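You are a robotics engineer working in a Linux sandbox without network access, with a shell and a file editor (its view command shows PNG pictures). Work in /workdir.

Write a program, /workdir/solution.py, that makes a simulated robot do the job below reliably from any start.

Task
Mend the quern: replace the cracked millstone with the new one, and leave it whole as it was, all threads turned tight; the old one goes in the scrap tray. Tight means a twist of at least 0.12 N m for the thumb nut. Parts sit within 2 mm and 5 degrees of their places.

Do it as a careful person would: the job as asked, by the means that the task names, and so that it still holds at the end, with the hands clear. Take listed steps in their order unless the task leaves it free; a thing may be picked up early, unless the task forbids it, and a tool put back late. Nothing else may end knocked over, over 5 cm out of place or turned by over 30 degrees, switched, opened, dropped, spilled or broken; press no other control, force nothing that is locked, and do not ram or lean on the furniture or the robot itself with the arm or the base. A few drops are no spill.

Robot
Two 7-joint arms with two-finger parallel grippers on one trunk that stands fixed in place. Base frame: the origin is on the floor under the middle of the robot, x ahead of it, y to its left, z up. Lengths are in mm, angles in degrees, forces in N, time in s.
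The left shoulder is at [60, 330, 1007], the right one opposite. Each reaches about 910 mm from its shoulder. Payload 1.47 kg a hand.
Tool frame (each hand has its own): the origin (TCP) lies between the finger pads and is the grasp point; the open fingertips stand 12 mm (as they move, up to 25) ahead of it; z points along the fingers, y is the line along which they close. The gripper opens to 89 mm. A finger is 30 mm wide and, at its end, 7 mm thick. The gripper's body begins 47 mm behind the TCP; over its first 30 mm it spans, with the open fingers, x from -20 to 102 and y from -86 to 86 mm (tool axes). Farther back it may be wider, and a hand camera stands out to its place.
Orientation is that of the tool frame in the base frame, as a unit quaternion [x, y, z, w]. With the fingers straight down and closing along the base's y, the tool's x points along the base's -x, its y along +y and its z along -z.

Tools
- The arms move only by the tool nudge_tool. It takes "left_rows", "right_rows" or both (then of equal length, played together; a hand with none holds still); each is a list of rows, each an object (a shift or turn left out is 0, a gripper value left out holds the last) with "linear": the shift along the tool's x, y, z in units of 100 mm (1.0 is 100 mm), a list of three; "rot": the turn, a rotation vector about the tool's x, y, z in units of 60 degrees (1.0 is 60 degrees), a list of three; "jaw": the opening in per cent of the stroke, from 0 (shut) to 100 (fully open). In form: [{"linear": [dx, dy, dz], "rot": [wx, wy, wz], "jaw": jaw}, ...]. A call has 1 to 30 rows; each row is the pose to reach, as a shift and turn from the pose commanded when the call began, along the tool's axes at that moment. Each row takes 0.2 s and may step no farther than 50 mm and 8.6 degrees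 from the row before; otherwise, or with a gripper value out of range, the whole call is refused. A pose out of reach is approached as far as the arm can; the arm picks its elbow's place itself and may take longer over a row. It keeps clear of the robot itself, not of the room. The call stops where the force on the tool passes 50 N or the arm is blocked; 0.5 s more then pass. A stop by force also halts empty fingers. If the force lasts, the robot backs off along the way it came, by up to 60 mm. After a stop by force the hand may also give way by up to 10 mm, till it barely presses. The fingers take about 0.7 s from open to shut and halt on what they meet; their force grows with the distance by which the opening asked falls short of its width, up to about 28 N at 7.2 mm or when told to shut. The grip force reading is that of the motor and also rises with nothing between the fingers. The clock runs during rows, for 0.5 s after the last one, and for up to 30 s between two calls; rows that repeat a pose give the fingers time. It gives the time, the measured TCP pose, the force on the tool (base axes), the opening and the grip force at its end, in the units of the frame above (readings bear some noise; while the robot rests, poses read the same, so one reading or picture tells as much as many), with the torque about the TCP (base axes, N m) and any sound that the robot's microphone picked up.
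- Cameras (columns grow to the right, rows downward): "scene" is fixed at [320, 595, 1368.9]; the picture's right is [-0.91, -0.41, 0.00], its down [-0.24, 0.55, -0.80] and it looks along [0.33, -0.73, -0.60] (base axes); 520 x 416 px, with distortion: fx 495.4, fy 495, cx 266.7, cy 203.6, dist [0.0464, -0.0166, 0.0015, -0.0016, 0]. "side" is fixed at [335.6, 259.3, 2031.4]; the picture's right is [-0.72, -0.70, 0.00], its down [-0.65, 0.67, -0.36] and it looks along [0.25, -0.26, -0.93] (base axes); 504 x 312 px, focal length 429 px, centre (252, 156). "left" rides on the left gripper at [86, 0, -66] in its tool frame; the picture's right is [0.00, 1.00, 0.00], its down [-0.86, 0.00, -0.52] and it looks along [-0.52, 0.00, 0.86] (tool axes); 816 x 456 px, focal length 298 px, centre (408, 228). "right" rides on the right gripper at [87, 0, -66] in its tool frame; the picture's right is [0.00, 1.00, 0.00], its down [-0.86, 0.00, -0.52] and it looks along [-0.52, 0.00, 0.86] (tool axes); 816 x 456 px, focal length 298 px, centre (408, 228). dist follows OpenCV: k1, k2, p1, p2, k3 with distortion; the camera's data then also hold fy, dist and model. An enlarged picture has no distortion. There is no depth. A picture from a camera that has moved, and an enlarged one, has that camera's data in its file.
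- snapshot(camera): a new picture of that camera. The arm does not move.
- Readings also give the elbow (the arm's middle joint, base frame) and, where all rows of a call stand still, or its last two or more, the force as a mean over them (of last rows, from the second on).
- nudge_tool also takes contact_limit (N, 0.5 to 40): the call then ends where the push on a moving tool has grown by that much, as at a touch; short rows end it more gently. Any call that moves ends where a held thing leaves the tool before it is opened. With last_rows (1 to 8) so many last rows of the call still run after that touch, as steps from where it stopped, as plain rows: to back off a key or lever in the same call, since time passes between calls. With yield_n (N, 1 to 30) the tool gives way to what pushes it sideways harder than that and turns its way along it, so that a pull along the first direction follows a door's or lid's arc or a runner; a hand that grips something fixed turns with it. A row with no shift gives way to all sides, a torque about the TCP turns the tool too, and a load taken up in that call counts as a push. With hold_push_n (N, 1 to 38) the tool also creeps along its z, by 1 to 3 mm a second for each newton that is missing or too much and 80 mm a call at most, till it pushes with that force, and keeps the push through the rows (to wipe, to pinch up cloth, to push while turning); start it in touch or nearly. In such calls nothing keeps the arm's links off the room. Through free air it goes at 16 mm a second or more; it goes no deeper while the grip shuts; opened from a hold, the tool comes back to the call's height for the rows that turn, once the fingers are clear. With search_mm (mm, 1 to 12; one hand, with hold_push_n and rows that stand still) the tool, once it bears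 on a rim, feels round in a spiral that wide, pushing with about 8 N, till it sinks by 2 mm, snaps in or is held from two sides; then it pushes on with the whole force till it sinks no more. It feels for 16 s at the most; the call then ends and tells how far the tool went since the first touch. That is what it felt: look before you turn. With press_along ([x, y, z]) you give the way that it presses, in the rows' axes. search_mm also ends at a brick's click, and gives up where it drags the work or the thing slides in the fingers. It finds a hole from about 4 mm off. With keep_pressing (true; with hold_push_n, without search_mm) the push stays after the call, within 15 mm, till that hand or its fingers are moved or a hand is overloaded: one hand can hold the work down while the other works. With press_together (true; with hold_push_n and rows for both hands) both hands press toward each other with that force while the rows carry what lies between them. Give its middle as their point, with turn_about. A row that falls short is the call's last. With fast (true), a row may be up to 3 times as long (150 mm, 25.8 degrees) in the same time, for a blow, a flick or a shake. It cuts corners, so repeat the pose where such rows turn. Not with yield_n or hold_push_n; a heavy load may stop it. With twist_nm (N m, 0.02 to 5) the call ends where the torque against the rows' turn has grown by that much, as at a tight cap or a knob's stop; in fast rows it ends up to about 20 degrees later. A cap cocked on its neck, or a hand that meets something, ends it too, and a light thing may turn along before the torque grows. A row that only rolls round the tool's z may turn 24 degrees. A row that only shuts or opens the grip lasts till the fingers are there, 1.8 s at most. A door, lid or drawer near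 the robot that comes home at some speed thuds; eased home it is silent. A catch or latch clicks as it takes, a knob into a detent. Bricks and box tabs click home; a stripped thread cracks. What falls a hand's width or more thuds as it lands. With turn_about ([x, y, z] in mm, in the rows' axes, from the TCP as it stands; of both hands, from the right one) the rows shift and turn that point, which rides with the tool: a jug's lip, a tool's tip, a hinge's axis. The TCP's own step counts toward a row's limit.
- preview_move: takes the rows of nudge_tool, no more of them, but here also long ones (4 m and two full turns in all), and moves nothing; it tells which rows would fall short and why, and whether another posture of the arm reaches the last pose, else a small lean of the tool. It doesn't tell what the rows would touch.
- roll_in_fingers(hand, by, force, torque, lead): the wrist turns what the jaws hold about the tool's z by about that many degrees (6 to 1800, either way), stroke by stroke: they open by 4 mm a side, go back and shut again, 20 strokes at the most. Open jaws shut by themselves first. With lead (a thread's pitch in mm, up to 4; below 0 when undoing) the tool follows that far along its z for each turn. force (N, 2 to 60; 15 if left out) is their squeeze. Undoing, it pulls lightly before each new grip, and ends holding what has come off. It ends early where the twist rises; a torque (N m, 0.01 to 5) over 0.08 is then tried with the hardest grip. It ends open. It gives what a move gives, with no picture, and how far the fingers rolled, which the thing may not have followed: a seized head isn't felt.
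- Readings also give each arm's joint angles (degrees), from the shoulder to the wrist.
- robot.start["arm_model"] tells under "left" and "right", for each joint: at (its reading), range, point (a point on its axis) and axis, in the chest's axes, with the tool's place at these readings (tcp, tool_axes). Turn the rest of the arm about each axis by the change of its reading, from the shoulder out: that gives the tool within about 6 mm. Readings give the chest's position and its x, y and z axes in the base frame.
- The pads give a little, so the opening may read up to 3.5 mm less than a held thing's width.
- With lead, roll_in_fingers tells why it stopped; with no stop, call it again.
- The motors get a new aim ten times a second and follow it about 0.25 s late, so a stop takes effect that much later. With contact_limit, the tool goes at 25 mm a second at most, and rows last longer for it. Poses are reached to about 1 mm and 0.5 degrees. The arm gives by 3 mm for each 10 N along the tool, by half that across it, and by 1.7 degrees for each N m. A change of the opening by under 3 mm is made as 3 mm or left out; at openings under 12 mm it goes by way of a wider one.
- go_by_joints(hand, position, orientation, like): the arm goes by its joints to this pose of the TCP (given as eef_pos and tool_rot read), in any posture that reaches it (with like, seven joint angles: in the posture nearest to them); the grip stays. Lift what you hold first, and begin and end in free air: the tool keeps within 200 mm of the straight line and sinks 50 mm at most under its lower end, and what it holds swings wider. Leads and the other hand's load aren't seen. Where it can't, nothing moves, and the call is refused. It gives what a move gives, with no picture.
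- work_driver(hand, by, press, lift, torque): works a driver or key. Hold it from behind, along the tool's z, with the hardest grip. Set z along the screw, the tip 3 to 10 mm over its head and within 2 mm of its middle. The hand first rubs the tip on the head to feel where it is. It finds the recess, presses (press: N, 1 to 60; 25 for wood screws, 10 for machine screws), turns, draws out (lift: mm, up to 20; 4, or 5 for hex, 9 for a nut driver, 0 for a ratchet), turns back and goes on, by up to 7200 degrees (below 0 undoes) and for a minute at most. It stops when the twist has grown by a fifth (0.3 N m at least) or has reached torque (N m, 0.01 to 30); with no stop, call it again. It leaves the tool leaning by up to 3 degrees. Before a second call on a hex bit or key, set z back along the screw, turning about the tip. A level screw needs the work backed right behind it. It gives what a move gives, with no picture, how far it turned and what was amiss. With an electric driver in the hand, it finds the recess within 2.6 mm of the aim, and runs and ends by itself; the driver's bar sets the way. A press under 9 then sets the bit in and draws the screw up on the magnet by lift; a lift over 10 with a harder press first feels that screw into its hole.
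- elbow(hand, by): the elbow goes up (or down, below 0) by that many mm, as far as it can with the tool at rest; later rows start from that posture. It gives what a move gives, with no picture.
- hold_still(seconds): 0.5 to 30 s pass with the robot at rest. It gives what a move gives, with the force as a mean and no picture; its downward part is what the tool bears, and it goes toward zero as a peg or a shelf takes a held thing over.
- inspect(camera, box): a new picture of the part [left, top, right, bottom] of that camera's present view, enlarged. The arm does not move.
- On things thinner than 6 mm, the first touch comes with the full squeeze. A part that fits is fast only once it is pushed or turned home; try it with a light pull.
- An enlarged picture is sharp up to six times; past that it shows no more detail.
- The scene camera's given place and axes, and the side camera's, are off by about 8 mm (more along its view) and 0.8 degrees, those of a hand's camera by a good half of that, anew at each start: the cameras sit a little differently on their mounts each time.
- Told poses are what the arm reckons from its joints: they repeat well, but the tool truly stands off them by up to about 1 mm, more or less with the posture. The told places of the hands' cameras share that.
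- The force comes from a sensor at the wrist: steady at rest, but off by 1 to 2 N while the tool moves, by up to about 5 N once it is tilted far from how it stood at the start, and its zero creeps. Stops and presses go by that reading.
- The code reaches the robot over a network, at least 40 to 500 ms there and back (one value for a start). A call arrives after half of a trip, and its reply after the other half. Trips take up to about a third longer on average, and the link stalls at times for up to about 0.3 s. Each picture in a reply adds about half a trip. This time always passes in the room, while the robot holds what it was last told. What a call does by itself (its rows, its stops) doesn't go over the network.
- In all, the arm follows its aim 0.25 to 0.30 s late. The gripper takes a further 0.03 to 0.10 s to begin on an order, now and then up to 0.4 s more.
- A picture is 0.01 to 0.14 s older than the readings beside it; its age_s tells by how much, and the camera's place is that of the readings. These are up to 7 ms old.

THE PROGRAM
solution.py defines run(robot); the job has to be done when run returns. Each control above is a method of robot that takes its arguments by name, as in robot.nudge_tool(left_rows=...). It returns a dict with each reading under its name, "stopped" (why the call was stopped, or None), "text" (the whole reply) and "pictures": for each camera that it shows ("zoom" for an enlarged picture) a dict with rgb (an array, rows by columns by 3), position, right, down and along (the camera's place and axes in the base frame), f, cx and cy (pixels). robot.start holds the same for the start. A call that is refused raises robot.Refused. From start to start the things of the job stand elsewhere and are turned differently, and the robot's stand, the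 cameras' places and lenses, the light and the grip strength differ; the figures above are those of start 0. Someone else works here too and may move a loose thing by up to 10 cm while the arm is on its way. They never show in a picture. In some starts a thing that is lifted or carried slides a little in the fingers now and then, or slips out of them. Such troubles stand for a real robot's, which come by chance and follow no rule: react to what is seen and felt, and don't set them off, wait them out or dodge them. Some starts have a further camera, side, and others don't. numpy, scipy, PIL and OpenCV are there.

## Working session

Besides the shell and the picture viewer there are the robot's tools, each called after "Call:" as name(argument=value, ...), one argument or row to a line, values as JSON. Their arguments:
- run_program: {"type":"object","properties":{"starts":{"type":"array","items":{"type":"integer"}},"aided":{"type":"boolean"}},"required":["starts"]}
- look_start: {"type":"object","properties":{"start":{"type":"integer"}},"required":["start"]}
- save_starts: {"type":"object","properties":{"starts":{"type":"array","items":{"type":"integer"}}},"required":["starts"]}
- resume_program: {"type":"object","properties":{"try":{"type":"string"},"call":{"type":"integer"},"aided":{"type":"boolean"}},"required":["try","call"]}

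Start 0 reads:
time_s: 0.0
left_eef_pos: [359.7, 155.5, 1093.3]
left_tool_rot: [0.0, 1.0, 0.0, 0.0]
left_force: [0.0, 0.0, 0.0]
left_moment: [0.0, 0.0, 0.0]
left_gripper_width: 88.7
left_grasp_force: 0.1
left_joint angles: [61.4, -28.1, -23.3, 120.2, -10.8, 86.0, -138.6]
left_elbow: [33.0, 424.0, 1287.9]
right_eef_pos: [415.9, -202.8, 1078.5]
right_tool_rot: [0.0, 1.0, 0.0, 0.0]
right_force: [0.0, 0.0, 0.0]
right_moment: [0.0, 0.0, 0.0]
right_gripper_width: 88.7
right_grasp_force: 0.0
right_joint angles: [80.2, -31.4, -45.6, 117.2, -22.0, 86.2, -139.3]
right_elbow: [76.0, -456.0, 1276.0]
chest position: [0.1, 0.1, 1006.9]
chest axes: [[1.0, -0.0002, 0.0], [0.0002, 1.0, 0.0], [0.0, 0.0, 1.0]]
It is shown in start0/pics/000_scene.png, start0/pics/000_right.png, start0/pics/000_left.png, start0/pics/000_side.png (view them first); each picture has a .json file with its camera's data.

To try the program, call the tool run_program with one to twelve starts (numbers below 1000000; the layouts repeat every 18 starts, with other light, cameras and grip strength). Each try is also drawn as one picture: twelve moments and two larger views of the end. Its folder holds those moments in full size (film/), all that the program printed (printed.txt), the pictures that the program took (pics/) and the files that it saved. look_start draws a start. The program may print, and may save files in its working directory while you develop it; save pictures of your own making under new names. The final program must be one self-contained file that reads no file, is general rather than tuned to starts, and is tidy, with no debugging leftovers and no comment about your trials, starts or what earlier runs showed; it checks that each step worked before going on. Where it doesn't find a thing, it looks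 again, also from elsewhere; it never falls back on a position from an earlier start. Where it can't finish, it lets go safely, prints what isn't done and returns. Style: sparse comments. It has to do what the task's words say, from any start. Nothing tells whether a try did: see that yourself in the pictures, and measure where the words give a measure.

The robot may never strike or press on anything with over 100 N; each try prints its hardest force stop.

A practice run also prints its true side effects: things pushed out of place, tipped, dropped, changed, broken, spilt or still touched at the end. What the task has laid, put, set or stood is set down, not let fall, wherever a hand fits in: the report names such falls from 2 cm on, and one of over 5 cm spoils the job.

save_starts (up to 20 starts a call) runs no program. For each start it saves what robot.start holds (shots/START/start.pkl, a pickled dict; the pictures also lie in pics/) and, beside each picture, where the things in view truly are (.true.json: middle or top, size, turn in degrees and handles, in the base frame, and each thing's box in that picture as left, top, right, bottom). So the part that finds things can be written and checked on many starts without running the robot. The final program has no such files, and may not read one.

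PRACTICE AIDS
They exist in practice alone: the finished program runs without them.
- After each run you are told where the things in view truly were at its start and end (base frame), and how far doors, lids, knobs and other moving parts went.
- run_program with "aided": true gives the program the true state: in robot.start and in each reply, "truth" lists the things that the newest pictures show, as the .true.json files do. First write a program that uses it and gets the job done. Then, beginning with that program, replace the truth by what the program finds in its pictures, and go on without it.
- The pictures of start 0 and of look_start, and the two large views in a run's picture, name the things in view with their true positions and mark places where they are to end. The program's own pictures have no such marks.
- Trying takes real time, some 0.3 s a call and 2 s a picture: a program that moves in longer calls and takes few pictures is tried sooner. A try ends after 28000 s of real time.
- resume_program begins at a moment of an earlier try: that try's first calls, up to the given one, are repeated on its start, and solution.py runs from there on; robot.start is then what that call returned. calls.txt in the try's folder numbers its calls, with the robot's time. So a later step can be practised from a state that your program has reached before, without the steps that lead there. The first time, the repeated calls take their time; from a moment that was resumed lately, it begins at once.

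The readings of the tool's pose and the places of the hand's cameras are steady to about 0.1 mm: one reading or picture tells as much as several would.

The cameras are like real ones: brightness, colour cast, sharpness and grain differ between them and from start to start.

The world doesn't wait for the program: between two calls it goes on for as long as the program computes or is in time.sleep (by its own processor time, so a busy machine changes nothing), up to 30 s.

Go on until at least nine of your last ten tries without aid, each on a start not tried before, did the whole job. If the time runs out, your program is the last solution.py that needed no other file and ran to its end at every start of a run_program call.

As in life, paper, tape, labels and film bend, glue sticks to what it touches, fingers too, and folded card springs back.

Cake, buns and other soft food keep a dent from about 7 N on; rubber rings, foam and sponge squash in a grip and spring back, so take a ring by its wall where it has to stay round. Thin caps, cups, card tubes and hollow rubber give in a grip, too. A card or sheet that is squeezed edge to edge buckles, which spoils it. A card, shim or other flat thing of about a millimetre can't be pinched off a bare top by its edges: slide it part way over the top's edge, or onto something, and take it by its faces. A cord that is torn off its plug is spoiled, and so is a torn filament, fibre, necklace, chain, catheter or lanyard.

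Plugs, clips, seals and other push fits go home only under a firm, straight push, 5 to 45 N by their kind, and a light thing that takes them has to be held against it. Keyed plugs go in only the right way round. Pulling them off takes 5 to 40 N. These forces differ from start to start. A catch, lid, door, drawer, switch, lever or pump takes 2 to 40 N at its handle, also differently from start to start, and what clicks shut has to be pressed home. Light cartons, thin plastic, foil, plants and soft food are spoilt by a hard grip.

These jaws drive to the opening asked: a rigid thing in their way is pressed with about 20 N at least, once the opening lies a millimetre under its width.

```bash
cd /workdir; ls -laR . | head -50; cat start0/pics/*.json; nproc; free -g; python3 -c "import cv2, scipy, numpy; print(cv2.__version__, scipy.__version__, numpy.__version__)"
```

```text
.:
total 16
drwxr-xr-x  4 agent agent 4096 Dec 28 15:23 .
drwxr-xr-x 22 root  root  4096 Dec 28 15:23 ..
drwxr-xr-x  2 agent agent 4096 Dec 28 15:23 pics
drwxr-xr-x  3 agent agent 4096 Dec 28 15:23 start0

./pics:
total 8
drwxr-xr-x 2 agent agent 4096 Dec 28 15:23 .
drwxr-xr-x 4 agent agent 4096 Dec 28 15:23 ..

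./start0:
total 12
drwxr-xr-x 3 agent agent 4096 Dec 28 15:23 .
drwxr-xr-x 4 agent agent 4096 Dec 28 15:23 ..
drwxr-xr-x 2 agent agent 4096 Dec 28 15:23 pics

./start0/pics:
total 1588
drwxr-xr-x 2 agent agent   4096 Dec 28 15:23 .
drwxr-xr-x 3 agent agent   4096 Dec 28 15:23 ..
-rw-r--r-- 1 agent agent    190 Jan  1  1970 000_left.json
-rw-r--r-- 1 agent agent 540057 Jan  1  1970 000_left.png
-rw-r--r-- 1 agent agent    194 Jan  1  1970 000_right.json
-rw-r--r-- 1 agent agent 480106 Jan  1  1970 000_right.png
-rw-r--r-- 1 agent agent    274 Jan  1  1970 000_scene.json
-rw-r--r-- 1 agent agent 346248 Jan  1  1970 000_scene.png
-rw-r--r-- 1 agent agent    196 Jan  1  1970 000_side.json
-rw-r--r-- 1 agent agent 226334 Jan  1  1970 000_side.png
{"position": [273.6, 155.3, 1159.7], "right": [0.0012, 1.0, 0.0019], "down": [0.8555, -0.0019, 0.518], "along": [0.518, 0.001, -0.8555], "f": 298.3, "cx": 408.0, "cy": 228.0, "age_s": 0.086}{"position": [329.9, -202.0, 1143.6], "right": [0.0017, 1.0, 0.0013], "down": [0.8552, -0.0021, 0.5182], "along": [0.5182, 0.0003, -0.8552], "f": 298.3, "cx": 408.0, "cy": 228.0, "age_s": 0.091}{"position": [320.0, 595.0, 1368.9], "right": [-0.9133, -0.4073, 0.0], "down": [-0.2435, 0.546, -0.8016], "along": [0.3265, -0.7321, -0.5979], "f": 495.4, "cx": 266.7, "cy": 203.6, "fy": 495.0, "dist": [0.0464, -0.0166, 0.0015, -0.0016, 0], "model": "radial", "age_s": 0.08}{"position": [335.6, 259.3, 2031.4], "right": [-0.7179, -0.6962, 0.0], "down": [-0.6501, 0.6704, -0.3577], "along": [0.249, -0.2568, -0.9338], "f": 428.6, "cx": 252.0, "cy": 156.0, "age_s": 0.087}2
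               total        used        free      shared  buff/cache   available
Mem:               3           0           3           0           0           3
Swap:              0           0           0
4.12.0 1.16.1 2.3.5
```

View /workdir/start0/pics/000_scene.png

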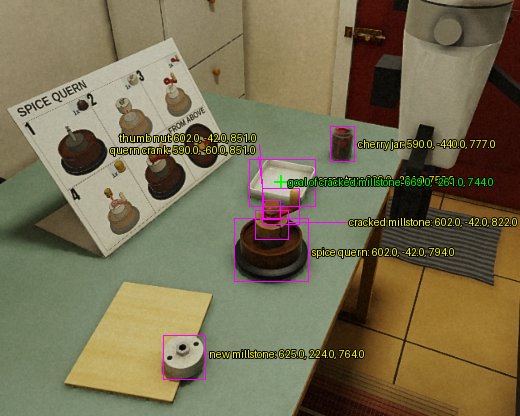

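View /workdir/start0/pics/000_right.png

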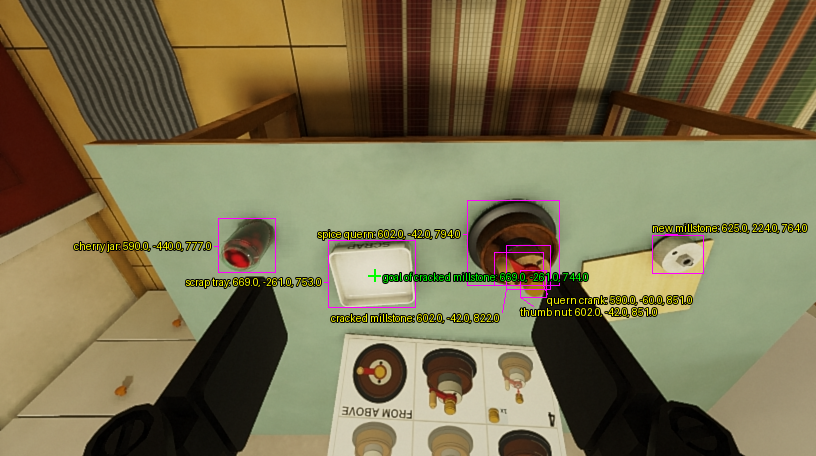

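View /workdir/start0/pics/000_left.png

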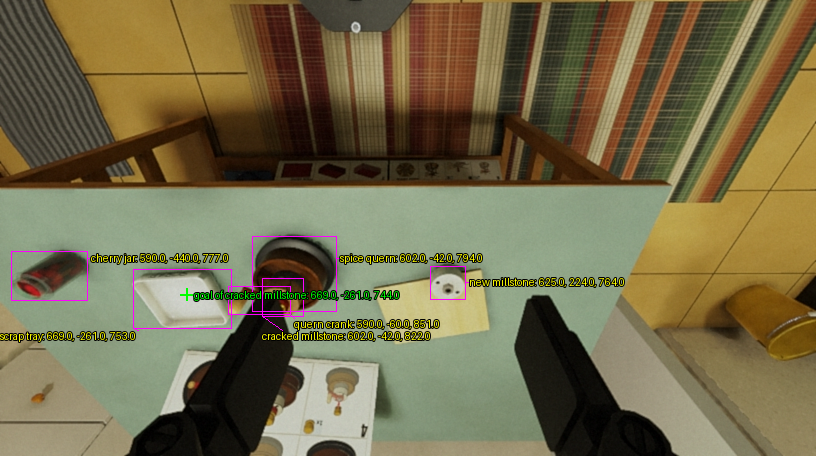

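View /workdir/start0/pics/000_side.png

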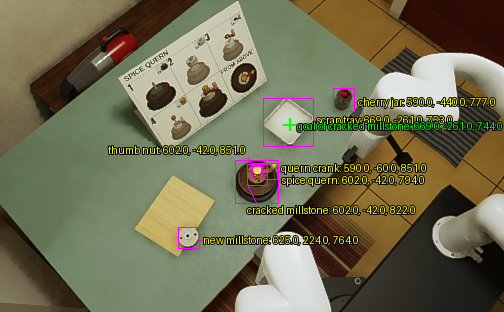

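Call:
save_starts(
  starts=[0,1,2,3,4,5,6,7,8,9,10,11,12,13,14,15,16,17],
)

```text
shots/0: start.pkl, pics/000_scene.true.json, pics/000_right.true.json, pics/000_left.true.json, pics/000_side.true.json
shots/1: start.pkl, pics/000_scene.true.json, pics/000_right.true.json, pics/000_left.true.json, pics/000_side.true.json
shots/2: start.pkl, pics/000_scene.true.json, pics/000_right.true.json, pics/000_left.true.json, pics/000_side.true.json
shots/3: start.pkl, pics/000_scene.true.json, pics/000_right.true.json, pics/000_left.true.json, pics/000_side.true.json
shots/4: start.pkl, pics/000_scene.true.json, pics/000_right.true.json, pics/000_left.true.json, pics/000_side.true.json
shots/5: start.pkl, pics/000_scene.true.json, pics/000_right.true.json, pics/000_left.true.json, pics/000_side.true.json
shots/6: start.pkl, pics/000_scene.true.json, pics/000_right.true.json, pics/000_left.true.json, pics/000_side.true.json
shots/7: start.pkl, pics/000_scene.true.json, pics/000_right.true.json, pics/000_left.true.json, pics/000_side.true.json
shots/8: start.pkl, pics/000_scene.true.json, pics/000_right.true.json, pics/000_left.true.json, pics/000_side.true.json
shots/9: start.pkl, pics/000_scene.true.json, pics/000_right.true.json, pics/000_left.true.json, pics/000_side.true.json
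shots/10: start.pkl, pics/000_scene.true.json, pics/000_right.true.json, pics/000_left.true.json, pics/000_side.true.json
shots/11: start.pkl, pics/000_scene.true.json, pics/000_right.true.json, pics/000_left.true.json, pics/000_side.true.json
shots/12: start.pkl, pics/000_scene.true.json, pics/000_right.true.json, pics/000_left.true.json, pics/000_side.true.json
shots/13: start.pkl, pics/000_scene.true.json, pics/000_right.true.json, pics/000_left.true.json, pics/000_side.true.json
shots/14: start.pkl, pics/000_scene.true.json, pics/000_right.true.json, pics/000_left.true.json, pics/000_side.true.json
shots/15: start.pkl, pics/000_scene.true.json, pics/000_right.true.json, pics/000_left.true.json, pics/000_side.true.json
shots/16: start.pkl, pics/000_scene.true.json, pics/000_right.true.json, pics/000_left.true.json, pics/000_side.true.json
shots/17: start.pkl, pics/000_scene.true.json, pics/000_right.true.json, pics/000_left.true.json, pics/000_side.true.json
```

```bash
cd /workdir; ls shots/0 shots/0/pics; cat shots/0/pics/000_scene.true.json; echo; python3 -c "
import pickle
d=pickle.load(open('shots/0/start.pkl','rb'))
for k,v in d.items():
    if k=='pictures':
        for c,p in v.items(): print(c,{a:(b if a!='rgb' else b.shape) for a,b in p.items()})
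    else: print(k,repr(v))
"
```

```text
shots/0:
pics
start.pkl

shots/0/pics:
000_left.json
000_left.png
000_left.true.json
000_right.json
000_right.png
000_right.true.json
000_scene.json
000_scene.png
000_scene.true.json
000_side.json
000_side.png
000_side.true.json
{"time_s": 0.0, "things": [{"name": "spice quern", "centre": [602.0, -42.0, 794.0], "size": [136.0, 136.0, 109.0], "yaw": -123.0, "tilt": 0, "foot_top_z": [740.0, 849.0], "box": [234, 218, 308, 281]}, {"name": "new millstone", "centre": [625.0, 224.0, 764.0], "size": [58.0, 58.0, 32.0], "yaw": -32.0, "tilt": 0, "foot_top_z": [748.0, 780.0], "box": [163, 335, 205, 379]}, {"name": "quern crank", "centre": [590.0, -60.0, 851.0], "size": [72.0, 34.0, 43.0], "yaw": -123.0, "tilt": 1, "foot_top_z": [829.0, 873.0], "box": [262, 188, 299, 224]}, {"name": "thumb nut", "centre": [602.0, -42.0, 851.0], "size": [28.0, 28.0, 24.0], "yaw": -123.0, "tilt": 0, "foot_top_z": [839.0, 863.0], "box": [263, 200, 280, 219]}, {"name": "cracked millstone", "centre": [602.0, -42.0, 822.0], "size": [58.0, 58.0, 32.0], "yaw": -123.0, "tilt": 0, "foot_top_z": [806.0, 838.0], "box": [255, 210, 288, 239]}, {"name": "quern scrap", "top": [669.0, -261.0, 744.0], "size": [124.0, 114.0], "yaw": -86.0}, {"name": "scrap tray", "centre": [669.0, -261.0, 753.0], "size": [130.0, 120.0, 26.0], "yaw": -86.0, "tilt": 0, "foot_top_z": [740.0, 766.0], "box": [249, 159, 315, 206]}, {"name": "cherry jar", "centre": [590.0, -440.0, 777.0], "size": [56.0, 56.0, 74.0], "yaw": -103.0, "tilt": 0, "foot_top_z": [740.0, 814.0], "box": [330, 126, 354, 161]}]}
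stopped None
text 'time_s: 0.0\nleft_eef_pos: [359.7, 155.5, 1093.3]\nleft_tool_rot: [0.0, 1.0, 0.0, 0.0]\nleft_force: [0.0, 0.0, 0.0]\nleft_moment: [0.0, 0.0, 0.0]\nleft_gripper_width: 88.7\nleft_grasp_force: 0.1\nleft_joint angles: [61.4, -28.1, -23.3, 120.2, -10.8, 86.0, -138.6]\nleft_elbow: [33.0, 424.0, 1287.9]\nright_eef_pos: [415.9, -202.8, 1078.5]\nright_tool_rot: [0.0, 1.0, 0.0, 0.0]\nright_force: [0.0, 0.0, 0.0]\nright_moment: [0.0, 0.0, 0.0]\nright_gripper_width: 88.7\nright_grasp_force: 0.0\nright_joint angles: [80.2, -31.4, -45.6, 117.2, -22.0, 86.2, -139.3]\nright_elbow: [76.0, -456.0, 1276.0]\nchest position: [0.1, 0.1, 1006.9]\nchest axes: [[1.0, -0.0002, 0.0], [0.0002, 1.0, 0.0], [0.0, 0.0, 1.0]]'
time_s 0.0
left_eef_pos [359.7, 155.5, 1093.3]
left_tool_rot [0.0, 1.0, 0.0, 0.0]
left_force [0.0, 0.0, 0.0]
left_moment [0.0, 0.0, 0.0]
left_gripper_width 88.7
left_grasp_force 0.1
left_joint angles [61.4, -28.1, -23.3, 120.2, -10.8, 86.0, -138.6]
left_elbow [33.0, 424.0, 1287.9]
right_eef_pos [415.9, -202.8, 1078.5]
right_tool_rot [0.0, 1.0, 0.0, 0.0]
right_force [0.0, 0.0, 0.0]
right_moment [0.0, 0.0, 0.0]
right_gripper_width 88.7
right_grasp_force 0.0
right_joint angles [80.2, -31.4, -45.6, 117.2, -22.0, 86.2, -139.3]
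right_elbow [76.0, -456.0, 1276.0]
chest position [0.1, 0.1, 1006.9]
chest axes [[1.0, -0.0002, 0.0], [0.0002, 1.0, 0.0], [0.0, 0.0, 1.0]]
scene {'position': array([ 320. ,  595. , 1368.9]), 'right': array([-0.9133, -0.4073,  0.    ]), 'down': array([-0.2435,  0.546 , -0.8016]), 'along': array([ 0.3265, -0.7321, -0.5979]), 'f': 495.4, 'cx': 266.7, 'cy': 203.6, 'fy': 495.0, 'dist': array([ 0.0464, -0.0166,  0.0015, -0.0016,  0.    ]), 'model': 'radial', 'age_s': 0.08, 'rgb': (416, 520, 3)}
right {'position': array([ 329.9, -202. , 1143.6]), 'right': array([0.0017, 1.    , 0.0013]), 'down': array([ 0.8552, -0.0021,  0.5182]), 'along': array([ 5.182e-01,  3.000e-04, -8.552e-01]), 'f': 298.3, 'cx': 408.0, 'cy': 228.0, 'age_s': 0.091, 'rgb': (456, 816, 3)}
left {'position': array([ 273.6,  155.3, 1159.7]), 'right': array([0.0012, 1.    , 0.0019]), 'down': array([ 0.8555, -0.0019,  0.518 ]), 'along': array([ 0.518 ,  0.001 , -0.8555]), 'f': 298.3, 'cx': 408.0, 'cy': 228.0, 'age_s': 0.086, 'rgb': (456, 816, 3)}
side {'position': array([ 335.6,  259.3, 2031.4]), 'right': array([-0.7179, -0.6962,  0.    ]), 'down': array([-0.6501,  0.6704, -0.3577]), 'along': array([ 0.249 , -0.2568, -0.9338]), 'f': 428.6, 'cx': 252.0, 'cy': 156.0, 'age_s': 0.087, 'rgb': (312, 504, 3)}
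arm_model {'left': {'at': [61.45, -28.13, -23.35, 120.24, -10.81, 86.0, -138.62], 'range': [[-175.0, 175.0], [-116.0, 118.0], [-175.0, 175.0], [-3.0, 181.0], [-175.0, 175.0], [-95.0, 178.0], [-175.0, 175.0]], 'point': [[60.0, 330.0, 0.0], [60.0, 330.0, 0.0], [-6.0, 451.3, 258.4], [32.6, 423.9, 281.1], [302.6, 205.5, 333.0], [302.6, 205.5, 333.0], [359.6, 155.3, 236.0]], 'axis': [[0.0, 0.0, -1.0], [0.8784, 0.478, 0.0], [0.2253, -0.4141, -0.8819], [0.6394, 0.7458, -0.1868], [-0.7486, 0.6593, 0.0701], [0.661, 0.7504, 0.0002], [0.0001, -0.0004, 1.0]], 'slides': [False, False, False, False, False, False, False], 'tcp': [359.6, 155.3, 86.2], 'tool_axes': [[-1.0, -0.0001, 0.0001], [-0.0001, 1.0, 0.0004], [-0.0001, 0.0004, -1.0]]}, 'right': {'at': [80.23, -31.4, -45.64, 117.18, -21.95, 86.21, -139.35], 'range': [[-175.0, 175.0], [-116.0, 118.0], [-175.0, 175.0], [-3.0, 181.0], [-175.0, 175.0], [-95.0, 178.0], [-175.0, 175.0]], 'point': [[60.0, -330.0, 0.0], [60.0, -330.0, 0.0], [34.1, -480.4, 250.1], [76.4, -455.9, 269.2], [358.2, -252.2, 318.4], [358.2, -252.2, 318.4], [415.9, -202.8, 221.4]], 'axis': [[0.0, 0.0, 1.0], [-0.9855, 0.1697, 0.0], [-0.0884, -0.5134, 0.8536], [-0.5855, 0.7201, 0.3724], [0.7572, 0.6498, -0.0659], [-0.6513, 0.7588, -0.0006], [0.0006, -0.0004, -1.0]], 'slides': [False, False, False, False, False, False, False], 'tcp': [416.0, -202.8, 71.6], 'tool_axes': [[-1.0, 0.0003, -0.0006], [0.0003, 1.0, -0.0004], [0.0006, -0.0004, -1.0]]}}
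```

```bash
cd /workdir; python3 -c "
import json,pickle
for s in range(18):
    d=pickle.load(open(f'shots/{s}/start.pkl','rb'))
    print('---',s,list(d['pictures']),d['left_eef_pos'],d['right_eef_pos'],d.get('chest position'), d['pictures']['scene']['position'])
    seen={}
    import glob
    for f in glob.glob(f'shots/{s}/pics/*.true.json'):
        t=json.load(open(f))
        for o in (t if isinstance(t,list) else t['things']):
            seen[o['name']]={k:v for k,v in o.items() if k not in('box','name')}
    for k,v in sorted(seen.items()): print('  ',k,v)
"
```

```text
--- 0 ['scene', 'right', 'left', 'side'] [359.7, 155.5, 1093.3] [415.9, -202.8, 1078.5] [0.1, 0.1, 1006.9] [ 320.   595.  1368.9]
   cherry jar {'centre': [590.0, -440.0, 777.0], 'size': [56.0, 56.0, 74.0], 'yaw': -103.0, 'tilt': 0, 'foot_top_z': [740.0, 814.0]}
   cracked millstone {'centre': [602.0, -42.0, 822.0], 'size': [58.0, 58.0, 32.0], 'yaw': -123.0, 'tilt': 0, 'foot_top_z': [806.0, 838.0]}
   new millstone {'centre': [625.0, 224.0, 764.0], 'size': [58.0, 58.0, 32.0], 'yaw': -32.0, 'tilt': 0, 'foot_top_z': [748.0, 780.0]}
   quern crank {'centre': [590.0, -60.0, 851.0], 'size': [72.0, 34.0, 43.0], 'yaw': -123.0, 'tilt': 1, 'foot_top_z': [829.0, 873.0]}
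   quern scrap {'top': [669.0, -261.0, 744.0], 'size': [124.0, 114.0], 'yaw': -86.0}
   scrap tray {'centre': [669.0, -261.0, 753.0], 'size': [130.0, 120.0, 26.0], 'yaw': -86.0, 'tilt': 0, 'foot_top_z': [740.0, 766.0]}
   spice quern {'centre': [602.0, -42.0, 794.0], 'size': [136.0, 136.0, 109.0], 'yaw': -123.0, 'tilt': 0, 'foot_top_z': [740.0, 849.0]}
   thumb nut {'centre': [602.0, -42.0, 851.0], 'size': [28.0, 28.0, 24.0], 'yaw': -123.0, 'tilt': 0, 'foot_top_z': [839.0, 863.0]}
--- 1 ['scene', 'right', 'left', 'side'] [408.0, 218.1, 1047.4] [428.9, -174.4, 1059.8] [0.1, 0.0, 1007.2] [ 968.  -221.5 1537.2]
   cherry jar {'centre': [540.0, -340.0, 777.0], 'size': [56.0, 56.0, 74.0], 'yaw': -103.0, 'tilt': 0, 'foot_top_z': [740.0, 814.0]}
   cracked millstone {'centre': [573.0, 54.0, 822.0], 'size': [58.0, 58.0, 32.0], 'yaw': -69.0, 'tilt': 0, 'foot_top_z': [806.0, 838.0]}
   new millstone {'centre': [576.0, 294.0, 764.0], 'size': [58.0, 58.0, 32.0], 'yaw': -165.0, 'tilt': 0, 'foot_top_z': [748.0, 780.0]}
   quern crank {'centre': [581.0, 33.0, 851.0], 'size': [72.0, 34.0, 43.0], 'yaw': -69.0, 'tilt': 1, 'foot_top_z': [829.0, 873.0]}
   quern parts board {'centre': [633.0, 286.0, 744.0], 'size': [200.0, 160.0, 8.0], 'yaw': -102.0, 'tilt': 0, 'foot_top_z': [740.0, 748.0]}
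   quern scrap {'top': [580.0, -135.0, 744.0], 'size': [124.0, 114.0], 'yaw': -97.0}
   scrap tray {'centre': [580.0, -135.0, 753.0], 'size': [130.0, 120.0, 26.0], 'yaw': -97.0, 'tilt': 0, 'foot_top_z': [740.0, 766.0]}
   spice quern {'centre': [573.0, 54.0, 794.0], 'size': [136.0, 136.0, 109.0], 'yaw': -69.0, 'tilt': 0, 'foot_top_z': [740.0, 849.0]}
   thumb nut {'centre': [573.0, 54.0, 851.0], 'size': [28.0, 28.0, 24.0], 'yaw': -69.0, 'tilt': 0, 'foot_top_z': [839.0, 863.0]}
--- 2 ['scene', 'right', 'left', 'side'] [373.2, 118.7, 1084.5] [404.6, -224.2, 1073.1] [-0.1, -0.1, 1007.2] [ 405.6 -503.7 1607.6]
   cherry jar {'centre': [540.0, -490.0, 777.0], 'size': [56.0, 56.0, 74.0], 'yaw': -103.0, 'tilt': 0, 'foot_top_z': [740.0, 814.0]}
   cracked millstone {'centre': [685.0, -100.0, 822.0], 'size': [58.0, 58.0, 32.0], 'yaw': -68.0, 'tilt': 0, 'foot_top_z': [806.0, 838.0]}
   new millstone {'centre': [589.0, 202.0, 764.0], 'size': [58.0, 58.0, 32.0], 'yaw': -102.0, 'tilt': 0, 'foot_top_z': [748.0, 780.0]}
   quern crank {'centre': [693.0, -120.0, 851.0], 'size': [72.0, 34.0, 43.0], 'yaw': -68.0, 'tilt': 1, 'foot_top_z': [829.0, 873.0]}
   quern parts board {'centre': [663.0, 125.0, 744.0], 'size': [200.0, 160.0, 8.0], 'yaw': -84.0, 'tilt': 0, 'foot_top_z': [740.0, 748.0]}
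   quern scrap {'top': [623.0, -291.0, 744.0], 'size': [124.0, 114.0], 'yaw': -102.0}
   scrap tray {'centre': [623.0, -291.0, 753.0], 'size': [130.0, 120.0, 26.0], 'yaw': -102.0, 'tilt': 0, 'foot_top_z': [740.0, 766.0]}
   spice quern {'centre': [685.0, -100.0, 794.0], 'size': [136.0, 136.0, 109.0], 'yaw': -68.0, 'tilt': 0, 'foot_top_z': [740.0, 849.0]}
   thumb nut {'centre': [685.0, -100.0, 851.0], 'size': [28.0, 28.0, 24.0], 'yaw': -68.0, 'tilt': 0, 'foot_top_z': [839.0, 863.0]}
--- 3 ['scene', 'right', 'left', 'side'] [429.6, 171.0, 1021.0] [412.9, -208.9, 1020.3] [-0.1, 0.0, 1006.9] [1119.5  254.8 1443.9]
   cherry jar {'centre': [590.0, -440.0, 777.0], 'size': [56.0, 56.0, 74.0], 'yaw': -103.0, 'tilt': 0, 'foot_top_z': [740.0, 814.0]}
   cracked millstone {'centre': [682.0, -50.0, 822.0], 'size': [58.0, 58.0, 32.0], 'yaw': -94.0, 'tilt': 0, 'foot_top_z': [806.0, 838.0]}
   new millstone {'centre': [610.0, 122.0, 764.0], 'size': [58.0, 58.0, 32.0], 'yaw': 74.0, 'tilt': 0, 'foot_top_z': [748.0, 780.0]}
   quern crank {'centre': [681.0, -72.0, 851.0], 'size': [72.0, 34.0, 43.0], 'yaw': -94.0, 'tilt': 1, 'foot_top_z': [829.0, 873.0]}
   quern parts board {'centre': [593.0, 183.0, 744.0], 'size': [200.0, 160.0, 8.0], 'yaw': -107.0, 'tilt': 0, 'foot_top_z': [740.0, 748.0]}
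   quern scrap {'top': [645.0, -244.0, 744.0], 'size': [124.0, 114.0], 'yaw': -106.0}
   scrap tray {'centre': [645.0, -244.0, 753.0], 'size': [130.0, 120.0, 26.0], 'yaw': -106.0, 'tilt': 0, 'foot_top_z': [740.0, 766.0]}
   spice quern {'centre': [682.0, -50.0, 794.0], 'size': [136.0, 136.0, 109.0], 'yaw': -94.0, 'tilt': 0, 'foot_top_z': [740.0, 849.0]}
   thumb nut {'centre': [682.0, -50.0, 851.0], 'size': [28.0, 28.0, 24.0], 'yaw': -94.0, 'tilt': 0, 'foot_top_z': [839.0, 863.0]}
--- 4 ['scene', 'right', 'left', 'side'] [420.7, 193.0, 1040.7] [405.9, -220.7, 1068.3] [0.0, 0.0, 1007.1] [ 482.   683.9 1318.5]
   cherry jar {'centre': [540.0, -440.0, 777.0], 'size': [56.0, 56.0, 74.0], 'yaw': -103.0, 'tilt': 0, 'foot_top_z': [740.0, 814.0]}
   cracked millstone {'centre': [581.0, -29.0, 822.0], 'size': [58.0, 58.0, 32.0], 'yaw': -92.0, 'tilt': 0, 'foot_top_z': [806.0, 838.0]}
   new millstone {'centre': [609.0, 235.0, 764.0], 'size': [58.0, 58.0, 32.0], 'yaw': 58.0, 'tilt': 0, 'foot_top_z': [748.0, 780.0]}
   quern crank {'centre': [580.0, -50.0, 851.0], 'size': [72.0, 34.0, 43.0], 'yaw': -92.0, 'tilt': 1, 'foot_top_z': [829.0, 873.0]}
   quern parts board {'centre': [608.0, 198.0, 744.0], 'size': [200.0, 160.0, 8.0], 'yaw': -103.0, 'tilt': 0, 'foot_top_z': [740.0, 748.0]}
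   quern scrap {'top': [597.0, -218.0, 744.0], 'size': [124.0, 114.0], 'yaw': -87.0}
   scrap tray {'centre': [597.0, -218.0, 753.0], 'size': [130.0, 120.0, 26.0], 'yaw': -87.0, 'tilt': 0, 'foot_top_z': [740.0, 766.0]}
   spice quern {'centre': [581.0, -29.0, 794.0], 'size': [136.0, 136.0, 109.0], 'yaw': -92.0, 'tilt': 0, 'foot_top_z': [740.0, 849.0]}
   thumb nut {'centre': [581.0, -29.0, 851.0], 'size': [28.0, 28.0, 24.0], 'yaw': -92.0, 'tilt': 0, 'foot_top_z': [839.0, 863.0]}
--- 5 ['scene', 'right', 'left', 'side'] [414.5, 205.4, 1066.1] [436.6, -153.5, 1029.9] [-0.1, -0.1, 1007.0] [ 488.7  568.9 1578.2]
   cherry jar {'centre': [590.0, -390.0, 777.0], 'size': [56.0, 56.0, 74.0], 'yaw': -103.0, 'tilt': 0, 'foot_top_z': [740.0, 814.0]}
   cracked millstone {'centre': [628.0, 3.0, 822.0], 'size': [58.0, 58.0, 32.0], 'yaw': -87.0, 'tilt': 0, 'foot_top_z': [806.0, 838.0]}
   new millstone {'centre': [734.0, 315.0, 764.0], 'size': [58.0, 58.0, 32.0], 'yaw': -58.0, 'tilt': 0, 'foot_top_z': [748.0, 780.0]}
   quern crank {'centre': [629.0, -18.0, 851.0], 'size': [72.0, 34.0, 43.0], 'yaw': -87.0, 'tilt': 1, 'foot_top_z': [829.0, 873.0]}
   quern parts board {'centre': [681.0, 230.0, 744.0], 'size': [200.0, 160.0, 8.0], 'yaw': -88.0, 'tilt': 0, 'foot_top_z': [740.0, 748.0]}
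   quern scrap {'top': [638.0, -207.0, 744.0], 'size': [124.0, 114.0], 'yaw': -115.0}
   scrap tray {'centre': [638.0, -207.0, 753.0], 'size': [130.0, 120.0, 26.0], 'yaw': -115.0, 'tilt': 0, 'foot_top_z': [740.0, 766.0]}
   spice quern {'centre': [628.0, 3.0, 794.0], 'size': [136.0, 136.0, 109.0], 'yaw': -87.0, 'tilt': 0, 'foot_top_z': [740.0, 849.0]}
   thumb nut {'centre': [628.0, 3.0, 851.0], 'size': [28.0, 28.0, 24.0], 'yaw': -87.0, 'tilt': 0, 'foot_top_z': [839.0, 863.0]}
--- 6 ['scene', 'right', 'left', 'side'] [385.5, 68.3, 1054.5] [499.4, -352.9, 1022.8] [0.0, -0.0, 1006.9] [1058.2  -38.1 1526.6]
   cherry jar {'centre': [490.0, -490.0, 777.0], 'size': [56.0, 56.0, 74.0], 'yaw': -103.0, 'tilt': 0, 'foot_top_z': [740.0, 814.0]}
   cracked millstone {'centre': [632.0, -99.0, 822.0], 'size': [58.0, 58.0, 32.0], 'yaw': -108.0, 'tilt': 0, 'foot_top_z': [806.0, 838.0]}
   new millstone {'centre': [566.0, 136.0, 764.0], 'size': [58.0, 58.0, 32.0], 'yaw': -76.0, 'tilt': 0, 'foot_top_z': [748.0, 780.0]}
   quern crank {'centre': [626.0, -119.0, 851.0], 'size': [72.0, 34.0, 43.0], 'yaw': -108.0, 'tilt': 1, 'foot_top_z': [829.0, 873.0]}
   quern parts board {'centre': [568.0, 114.0, 744.0], 'size': [200.0, 160.0, 8.0], 'yaw': -94.0, 'tilt': 0, 'foot_top_z': [740.0, 748.0]}
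   quern scrap {'top': [556.0, -294.0, 744.0], 'size': [124.0, 114.0], 'yaw': -62.0}
   scrap tray {'centre': [556.0, -294.0, 753.0], 'size': [130.0, 120.0, 26.0], 'yaw': -62.0, 'tilt': 0, 'foot_top_z': [740.0, 766.0]}
   spice quern {'centre': [632.0, -99.0, 794.0], 'size': [136.0, 136.0, 109.0], 'yaw': -108.0, 'tilt': 0, 'foot_top_z': [740.0, 849.0]}
   thumb nut {'centre': [632.0, -99.0, 851.0], 'size': [28.0, 28.0, 24.0], 'yaw': -108.0, 'tilt': 0, 'foot_top_z': [839.0, 863.0]}
--- 7 ['scene', 'right', 'left', 'side'] [465.3, 242.7, 1018.6] [447.8, -117.3, 1050.5] [0.0, -0.0, 1007.0] [1103.5  364.8 1457.5]
   cherry jar {'centre': [490.0, -390.0, 777.0], 'size': [56.0, 56.0, 74.0], 'yaw': -103.0, 'tilt': 0, 'foot_top_z': [740.0, 814.0]}
   cracked millstone {'centre': [510.0, 20.0, 822.0], 'size': [58.0, 58.0, 32.0], 'yaw': -78.0, 'tilt': 0, 'foot_top_z': [806.0, 838.0]}
   new millstone {'centre': [523.0, 305.0, 764.0], 'size': [58.0, 58.0, 32.0], 'yaw': -82.0, 'tilt': 0, 'foot_top_z': [748.0, 780.0]}
   quern crank {'centre': [514.0, -2.0, 851.0], 'size': [72.0, 34.0, 43.0], 'yaw': -78.0, 'tilt': 1, 'foot_top_z': [829.0, 873.0]}
   quern parts board {'centre': [518.0, 251.0, 744.0], 'size': [200.0, 160.0, 8.0], 'yaw': -71.0, 'tilt': 0, 'foot_top_z': [740.0, 748.0]}
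   quern scrap {'top': [556.0, -176.0, 744.0], 'size': [124.0, 114.0], 'yaw': -101.0}
   scrap tray {'centre': [556.0, -176.0, 753.0], 'size': [130.0, 120.0, 26.0], 'yaw': -101.0, 'tilt': 0, 'foot_top_z': [740.0, 766.0]}
   spice quern {'centre': [510.0, 20.0, 794.0], 'size': [136.0, 136.0, 109.0], 'yaw': -78.0, 'tilt': 0, 'foot_top_z': [740.0, 849.0]}
   thumb nut {'centre': [510.0, 20.0, 851.0], 'size': [28.0, 28.0, 24.0], 'yaw': -78.0, 'tilt': 0, 'foot_top_z': [839.0, 863.0]}
--- 8 ['scene', 'right', 'left', 'side'] [355.4, 164.3, 1112.3] [366.6, -138.0, 1123.0] [-0.1, -0.0, 1007.0] [ -92.7 1167.  1751.2]
   cherry jar {'centre': [490.0, -390.0, 777.0], 'size': [56.0, 56.0, 74.0], 'yaw': -103.0, 'tilt': 0, 'foot_top_z': [740.0, 814.0]}
   cracked millstone {'centre': [520.0, 13.0, 822.0], 'size': [58.0, 58.0, 32.0], 'yaw': -109.0, 'tilt': 0, 'foot_top_z': [806.0, 838.0]}
   new millstone {'centre': [497.0, 180.0, 764.0], 'size': [58.0, 58.0, 32.0], 'yaw': -134.0, 'tilt': 0, 'foot_top_z': [748.0, 780.0]}
   quern crank {'centre': [513.0, -8.0, 851.0], 'size': [72.0, 34.0, 43.0], 'yaw': -109.0, 'tilt': 1, 'foot_top_z': [829.0, 873.0]}
   quern parts board {'centre': [516.0, 242.0, 744.0], 'size': [200.0, 160.0, 8.0], 'yaw': -74.0, 'tilt': 0, 'foot_top_z': [740.0, 748.0]}
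   quern scrap {'top': [577.0, -205.0, 744.0], 'size': [124.0, 114.0], 'yaw': -110.0}
   scrap tray {'centre': [577.0, -205.0, 753.0], 'size': [130.0, 120.0, 26.0], 'yaw': -110.0, 'tilt': 0, 'foot_top_z': [740.0, 766.0]}
   spice quern {'centre': [520.0, 13.0, 794.0], 'size': [136.0, 136.0, 109.0], 'yaw': -109.0, 'tilt': 0, 'foot_top_z': [740.0, 849.0]}
   thumb nut {'centre': [520.0, 13.0, 851.0], 'size': [28.0, 28.0, 24.0], 'yaw': -109.0, 'tilt': 0, 'foot_top_z': [839.0, 863.0]}
--- 9 ['scene', 'right', 'left', 'side'] [367.0, 136.3, 1109.6] [401.4, -231.2, 1033.9] [-0.1, -0.1, 1006.8] [ 364.7 -601.9 1456.1]
   cherry jar {'centre': [490.0, -440.0, 777.0], 'size': [56.0, 56.0, 74.0], 'yaw': -103.0, 'tilt': 0, 'foot_top_z': [740.0, 814.0]}
   cracked millstone {'centre': [514.0, -41.0, 822.0], 'size': [58.0, 58.0, 32.0], 'yaw': -97.0, 'tilt': 0, 'foot_top_z': [806.0, 838.0]}
   new millstone {'centre': [662.0, 156.0, 764.0], 'size': [58.0, 58.0, 32.0], 'yaw': 162.0, 'tilt': 0, 'foot_top_z': [748.0, 780.0]}
   quern crank {'centre': [512.0, -63.0, 851.0], 'size': [72.0, 34.0, 43.0], 'yaw': -97.0, 'tilt': 1, 'foot_top_z': [829.0, 873.0]}
   quern parts board {'centre': [606.0, 195.0, 744.0], 'size': [200.0, 160.0, 8.0], 'yaw': -88.0, 'tilt': 0, 'foot_top_z': [740.0, 748.0]}
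   quern scrap {'top': [534.0, -221.0, 744.0], 'size': [124.0, 114.0], 'yaw': -67.0}
   scrap tray {'centre': [534.0, -221.0, 753.0], 'size': [130.0, 120.0, 26.0], 'yaw': -67.0, 'tilt': 0, 'foot_top_z': [740.0, 766.0]}
   spice quern {'centre': [514.0, -41.0, 794.0], 'size': [136.0, 136.0, 109.0], 'yaw': -97.0, 'tilt': 0, 'foot_top_z': [740.0, 849.0]}
   thumb nut {'centre': [514.0, -41.0, 851.0], 'size': [28.0, 28.0, 24.0], 'yaw': -97.0, 'tilt': 0, 'foot_top_z': [839.0, 863.0]}
--- 10 ['scene', 'right', 'left', 'side'] [382.6, 83.1, 1115.0] [397.1, -238.1, 1042.9] [0.1, -0.1, 1007.0] [ 391.  -577.9 1563. ]
   cherry jar {'centre': [490.0, -490.0, 777.0], 'size': [56.0, 56.0, 74.0], 'yaw': -103.0, 'tilt': 0, 'foot_top_z': [740.0, 814.0]}
   cracked millstone {'centre': [558.0, -100.0, 822.0], 'size': [58.0, 58.0, 32.0], 'yaw': -76.0, 'tilt': 0, 'foot_top_z': [806.0, 838.0]}
   new millstone {'centre': [578.0, 52.0, 764.0], 'size': [58.0, 58.0, 32.0], 'yaw': -176.0, 'tilt': 0, 'foot_top_z': [748.0, 780.0]}
   quern crank {'centre': [564.0, -122.0, 851.0], 'size': [72.0, 34.0, 43.0], 'yaw': -76.0, 'tilt': 1, 'foot_top_z': [829.0, 873.0]}
   quern parts board {'centre': [613.0, 125.0, 744.0], 'size': [200.0, 160.0, 8.0], 'yaw': -74.0, 'tilt': 0, 'foot_top_z': [740.0, 748.0]}
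   quern scrap {'top': [610.0, -303.0, 744.0], 'size': [124.0, 114.0], 'yaw': -86.0}
   scrap tray {'centre': [610.0, -303.0, 753.0], 'size': [130.0, 120.0, 26.0], 'yaw': -86.0, 'tilt': 0, 'foot_top_z': [740.0, 766.0]}
   spice quern {'centre': [558.0, -100.0, 794.0], 'size': [136.0, 136.0, 109.0], 'yaw': -76.0, 'tilt': 0, 'foot_top_z': [740.0, 849.0]}
   thumb nut {'centre': [558.0, -100.0, 851.0], 'size': [28.0, 28.0, 24.0], 'yaw': -76.0, 'tilt': 0, 'foot_top_z': [839.0, 863.0]}
--- 11 ['scene', 'right', 'left', 'side'] [378.6, 98.4, 1095.1] [397.6, -237.2, 1112.1] [0.2, -0.0, 1007.0] [ 346.5 -724.4 1331. ]
   cherry jar {'centre': [490.0, -440.0, 777.0], 'size': [56.0, 56.0, 74.0], 'yaw': -103.0, 'tilt': 0, 'foot_top_z': [740.0, 814.0]}
   cracked millstone {'centre': [512.0, -32.0, 822.0], 'size': [58.0, 58.0, 32.0], 'yaw': -80.0, 'tilt': 0, 'foot_top_z': [806.0, 838.0]}
   new millstone {'centre': [542.0, 192.0, 764.0], 'size': [58.0, 58.0, 32.0], 'yaw': -130.0, 'tilt': 0, 'foot_top_z': [748.0, 780.0]}
   quern crank {'centre': [516.0, -53.0, 851.0], 'size': [72.0, 34.0, 43.0], 'yaw': -80.0, 'tilt': 1, 'foot_top_z': [829.0, 873.0]}
   quern parts board {'centre': [597.0, 189.0, 744.0], 'size': [200.0, 160.0, 8.0], 'yaw': -95.0, 'tilt': 0, 'foot_top_z': [740.0, 748.0]}
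   quern scrap {'top': [591.0, -251.0, 744.0], 'size': [124.0, 114.0], 'yaw': -94.0}
   scrap tray {'centre': [591.0, -251.0, 753.0], 'size': [130.0, 120.0, 26.0], 'yaw': -94.0, 'tilt': 0, 'foot_top_z': [740.0, 766.0]}
   spice quern {'centre': [512.0, -32.0, 794.0], 'size': [136.0, 136.0, 109.0], 'yaw': -80.0, 'tilt': 0, 'foot_top_z': [740.0, 849.0]}
   thumb nut {'centre': [512.0, -32.0, 851.0], 'size': [28.0, 28.0, 24.0], 'yaw': -80.0, 'tilt': 0, 'foot_top_z': [839.0, 863.0]}
--- 12 ['scene', 'right', 'left', 'side'] [355.5, 163.6, 1111.4] [435.0, -157.7, 1044.9] [0.0, -0.0, 1007.0] [ 463.2  605.6 1568.9]
   cherry jar {'centre': [540.0, -390.0, 777.0], 'size': [56.0, 56.0, 74.0], 'yaw': -103.0, 'tilt': 0, 'foot_top_z': [740.0, 814.0]}
   cracked millstone {'centre': [542.0, 20.0, 822.0], 'size': [58.0, 58.0, 32.0], 'yaw': -73.0, 'tilt': 0, 'foot_top_z': [806.0, 838.0]}
   new millstone {'centre': [668.0, 305.0, 764.0], 'size': [58.0, 58.0, 32.0], 'yaw': -78.0, 'tilt': 0, 'foot_top_z': [748.0, 780.0]}
   quern crank {'centre': [548.0, -1.0, 851.0], 'size': [72.0, 34.0, 43.0], 'yaw': -73.0, 'tilt': 1, 'foot_top_z': [829.0, 873.0]}
   quern parts board {'centre': [598.0, 235.0, 744.0], 'size': [200.0, 160.0, 8.0], 'yaw': -102.0, 'tilt': 0, 'foot_top_z': [740.0, 748.0]}
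   quern scrap {'top': [652.0, -199.0, 744.0], 'size': [124.0, 114.0], 'yaw': -93.0}
   scrap tray {'centre': [652.0, -199.0, 753.0], 'size': [130.0, 120.0, 26.0], 'yaw': -93.0, 'tilt': 0, 'foot_top_z': [740.0, 766.0]}
   spice quern {'centre': [542.0, 20.0, 794.0], 'size': [136.0, 136.0, 109.0], 'yaw': -73.0, 'tilt': 0, 'foot_top_z': [740.0, 849.0]}
   thumb nut {'centre': [542.0, 20.0, 851.0], 'size': [28.0, 28.0, 24.0], 'yaw': -73.0, 'tilt': 0, 'foot_top_z': [839.0, 863.0]}
--- 13 ['scene', 'right', 'left', 'side'] [443.4, 132.7, 1045.8] [343.1, -188.9, 1108.7] [0.1, -0.0, 1007.1] [ 410.  -672.5 1535.5]
   cracked millstone {'centre': [622.0, -107.0, 822.0], 'size': [58.0, 58.0, 32.0], 'yaw': -96.0, 'tilt': 0, 'foot_top_z': [806.0, 838.0]}
   new millstone {'centre': [623.0, 175.0, 764.0], 'size': [58.0, 58.0, 32.0], 'yaw': 179.0, 'tilt': 0, 'foot_top_z': [748.0, 780.0]}
   quern crank {'centre': [619.0, -128.0, 851.0], 'size': [72.0, 34.0, 43.0], 'yaw': -96.0, 'tilt': 1, 'foot_top_z': [829.0, 873.0]}
   quern parts board {'centre': [610.0, 152.0, 744.0], 'size': [200.0, 160.0, 8.0], 'yaw': -58.0, 'tilt': 0, 'foot_top_z': [740.0, 748.0]}
   quern scrap {'top': [561.0, -296.0, 744.0], 'size': [124.0, 114.0], 'yaw': -77.0}
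   scrap tray {'centre': [561.0, -296.0, 753.0], 'size': [130.0, 120.0, 26.0], 'yaw': -77.0, 'tilt': 0, 'foot_top_z': [740.0, 766.0]}
   spice quern {'centre': [622.0, -107.0, 794.0], 'size': [136.0, 136.0, 109.0], 'yaw': -96.0, 'tilt': 0, 'foot_top_z': [740.0, 849.0]}
   thumb nut {'centre': [622.0, -107.0, 851.0], 'size': [28.0, 28.0, 24.0], 'yaw': -96.0, 'tilt': 0, 'foot_top_z': [839.0, 863.0]}
--- 14 ['scene', 'right', 'left', 'side'] [425.8, 181.5, 1061.4] [420.4, -261.8, 1068.7] [0.2, 0.0, 1006.8] [-299.4 -507.4 1512.6]
   cherry jar {'centre': [540.0, -440.0, 777.0], 'size': [56.0, 56.0, 74.0], 'yaw': -103.0, 'tilt': 0, 'foot_top_z': [740.0, 814.0]}
   cracked millstone {'centre': [585.0, -54.0, 822.0], 'size': [58.0, 58.0, 32.0], 'yaw': -73.0, 'tilt': 0, 'foot_top_z': [806.0, 838.0]}
   new millstone {'centre': [600.0, 156.0, 764.0], 'size': [58.0, 58.0, 32.0], 'yaw': -175.0, 'tilt': 0, 'foot_top_z': [748.0, 780.0]}
   quern crank {'centre': [591.0, -74.0, 851.0], 'size': [72.0, 34.0, 43.0], 'yaw': -73.0, 'tilt': 1, 'foot_top_z': [829.0, 873.0]}
   quern parts board {'centre': [600.0, 218.0, 744.0], 'size': [200.0, 160.0, 8.0], 'yaw': -52.0, 'tilt': 0, 'foot_top_z': [740.0, 748.0]}
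   quern scrap {'top': [614.0, -255.0, 744.0], 'size': [124.0, 114.0], 'yaw': -77.0}
   scrap tray {'centre': [614.0, -255.0, 753.0], 'size': [130.0, 120.0, 26.0], 'yaw': -77.0, 'tilt': 0, 'foot_top_z': [740.0, 766.0]}
   spice quern {'centre': [585.0, -54.0, 794.0], 'size': [136.0, 136.0, 109.0], 'yaw': -73.0, 'tilt': 0, 'foot_top_z': [740.0, 849.0]}
   thumb nut {'centre': [585.0, -54.0, 851.0], 'size': [28.0, 28.0, 24.0], 'yaw': -73.0, 'tilt': 0, 'foot_top_z': [839.0, 863.0]}
--- 15 ['scene', 'right', 'left', 'side'] [382.8, 82.8, 1082.5] [415.1, -204.6, 1093.2] [0.1, 0.0, 1007.0] [ 272.9  523.1 1462.3]
   cherry jar {'centre': [490.0, -440.0, 777.0], 'size': [56.0, 56.0, 74.0], 'yaw': -103.0, 'tilt': 0, 'foot_top_z': [740.0, 814.0]}
   cracked millstone {'centre': [501.0, -53.0, 822.0], 'size': [58.0, 58.0, 32.0], 'yaw': -75.0, 'tilt': 0, 'foot_top_z': [806.0, 838.0]}
   new millstone {'centre': [511.0, 144.0, 764.0], 'size': [58.0, 58.0, 32.0], 'yaw': -128.0, 'tilt': 0, 'foot_top_z': [748.0, 780.0]}
   quern crank {'centre': [507.0, -74.0, 851.0], 'size': [72.0, 34.0, 43.0], 'yaw': -75.0, 'tilt': 1, 'foot_top_z': [829.0, 873.0]}
   quern parts board {'centre': [555.0, 166.0, 744.0], 'size': [200.0, 160.0, 8.0], 'yaw': -98.0, 'tilt': 0, 'foot_top_z': [740.0, 748.0]}
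   quern scrap {'top': [533.0, -224.0, 744.0], 'size': [124.0, 114.0], 'yaw': -81.0}
   scrap tray {'centre': [533.0, -224.0, 753.0], 'size': [130.0, 120.0, 26.0], 'yaw': -81.0, 'tilt': 0, 'foot_top_z': [740.0, 766.0]}
   spice quern {'centre': [501.0, -53.0, 794.0], 'size': [136.0, 136.0, 109.0], 'yaw': -75.0, 'tilt': 0, 'foot_top_z': [740.0, 849.0]}
   thumb nut {'centre': [501.0, -53.0, 851.0], 'size': [28.0, 28.0, 24.0], 'yaw': -75.0, 'tilt': 0, 'foot_top_z': [839.0, 863.0]}
--- 16 ['scene', 'right', 'left', 'side'] [445.1, 127.6, 1046.9] [409.6, -215.0, 1098.3] [0.1, 0.2, 1007.0] [ 248.2 -581.5 1408.7]
   cherry jar {'centre': [490.0, -440.0, 777.0], 'size': [56.0, 56.0, 74.0], 'yaw': -103.0, 'tilt': 0, 'foot_top_z': [740.0, 814.0]}
   cracked millstone {'centre': [585.0, -43.0, 822.0], 'size': [58.0, 58.0, 32.0], 'yaw': -87.0, 'tilt': 0, 'foot_top_z': [806.0, 838.0]}
   new millstone {'centre': [552.0, 116.0, 764.0], 'size': [58.0, 58.0, 32.0], 'yaw': 166.0, 'tilt': 0, 'foot_top_z': [748.0, 780.0]}
   quern crank {'centre': [587.0, -65.0, 851.0], 'size': [72.0, 34.0, 43.0], 'yaw': -87.0, 'tilt': 1, 'foot_top_z': [829.0, 873.0]}
   quern parts board {'centre': [563.0, 169.0, 744.0], 'size': [200.0, 160.0, 8.0], 'yaw': -66.0, 'tilt': 0, 'foot_top_z': [740.0, 748.0]}
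   quern scrap {'top': [526.0, -214.0, 744.0], 'size': [124.0, 114.0], 'yaw': -88.0}
   scrap tray {'centre': [526.0, -214.0, 753.0], 'size': [130.0, 120.0, 26.0], 'yaw': -88.0, 'tilt': 0, 'foot_top_z': [740.0, 766.0]}
   spice quern {'centre': [585.0, -43.0, 794.0], 'size': [136.0, 136.0, 109.0], 'yaw': -87.0, 'tilt': 0, 'foot_top_z': [740.0, 849.0]}
   thumb nut {'centre': [585.0, -43.0, 851.0], 'size': [28.0, 28.0, 24.0], 'yaw': -87.0, 'tilt': 0, 'foot_top_z': [839.0, 863.0]}
--- 17 ['scene', 'right', 'left', 'side'] [429.4, 172.9, 1039.7] [431.8, -166.5, 1040.5] [0.0, 0.1, 1007.0] [ 493.2  635.  1396.2]
   cherry jar {'centre': [590.0, -390.0, 777.0], 'size': [56.0, 56.0, 74.0], 'yaw': -103.0, 'tilt': 0, 'foot_top_z': [740.0, 814.0]}
   cracked millstone {'centre': [660.0, -3.0, 822.0], 'size': [58.0, 58.0, 32.0], 'yaw': -105.0, 'tilt': 0, 'foot_top_z': [806.0, 838.0]}
   new millstone {'centre': [672.0, 203.0, 764.0], 'size': [58.0, 58.0, 32.0], 'yaw': 154.0, 'tilt': 0, 'foot_top_z': [748.0, 780.0]}
   quern crank {'centre': [655.0, -24.0, 851.0], 'size': [72.0, 34.0, 43.0], 'yaw': -105.0, 'tilt': 1, 'foot_top_z': [829.0, 873.0]}
   quern parts board {'centre': [667.0, 247.0, 744.0], 'size': [200.0, 160.0, 8.0], 'yaw': -110.0, 'tilt': 0, 'foot_top_z': [740.0, 748.0]}
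   quern scrap {'top': [692.0, -213.0, 744.0], 'size': [124.0, 114.0], 'yaw': -83.0}
   scrap tray {'centre': [692.0, -213.0, 753.0], 'size': [130.0, 120.0, 26.0], 'yaw': -83.0, 'tilt': 0, 'foot_top_z': [740.0, 766.0]}
   spice quern {'centre': [660.0, -3.0, 794.0], 'size': [136.0, 136.0, 109.0], 'yaw': -105.0, 'tilt': 0, 'foot_top_z': [740.0, 849.0]}
   thumb nut {'centre': [660.0, -3.0, 851.0], 'size': [28.0, 28.0, 24.0], 'yaw': -105.0, 'tilt': 0, 'foot_top_z': [839.0, 863.0]}
```

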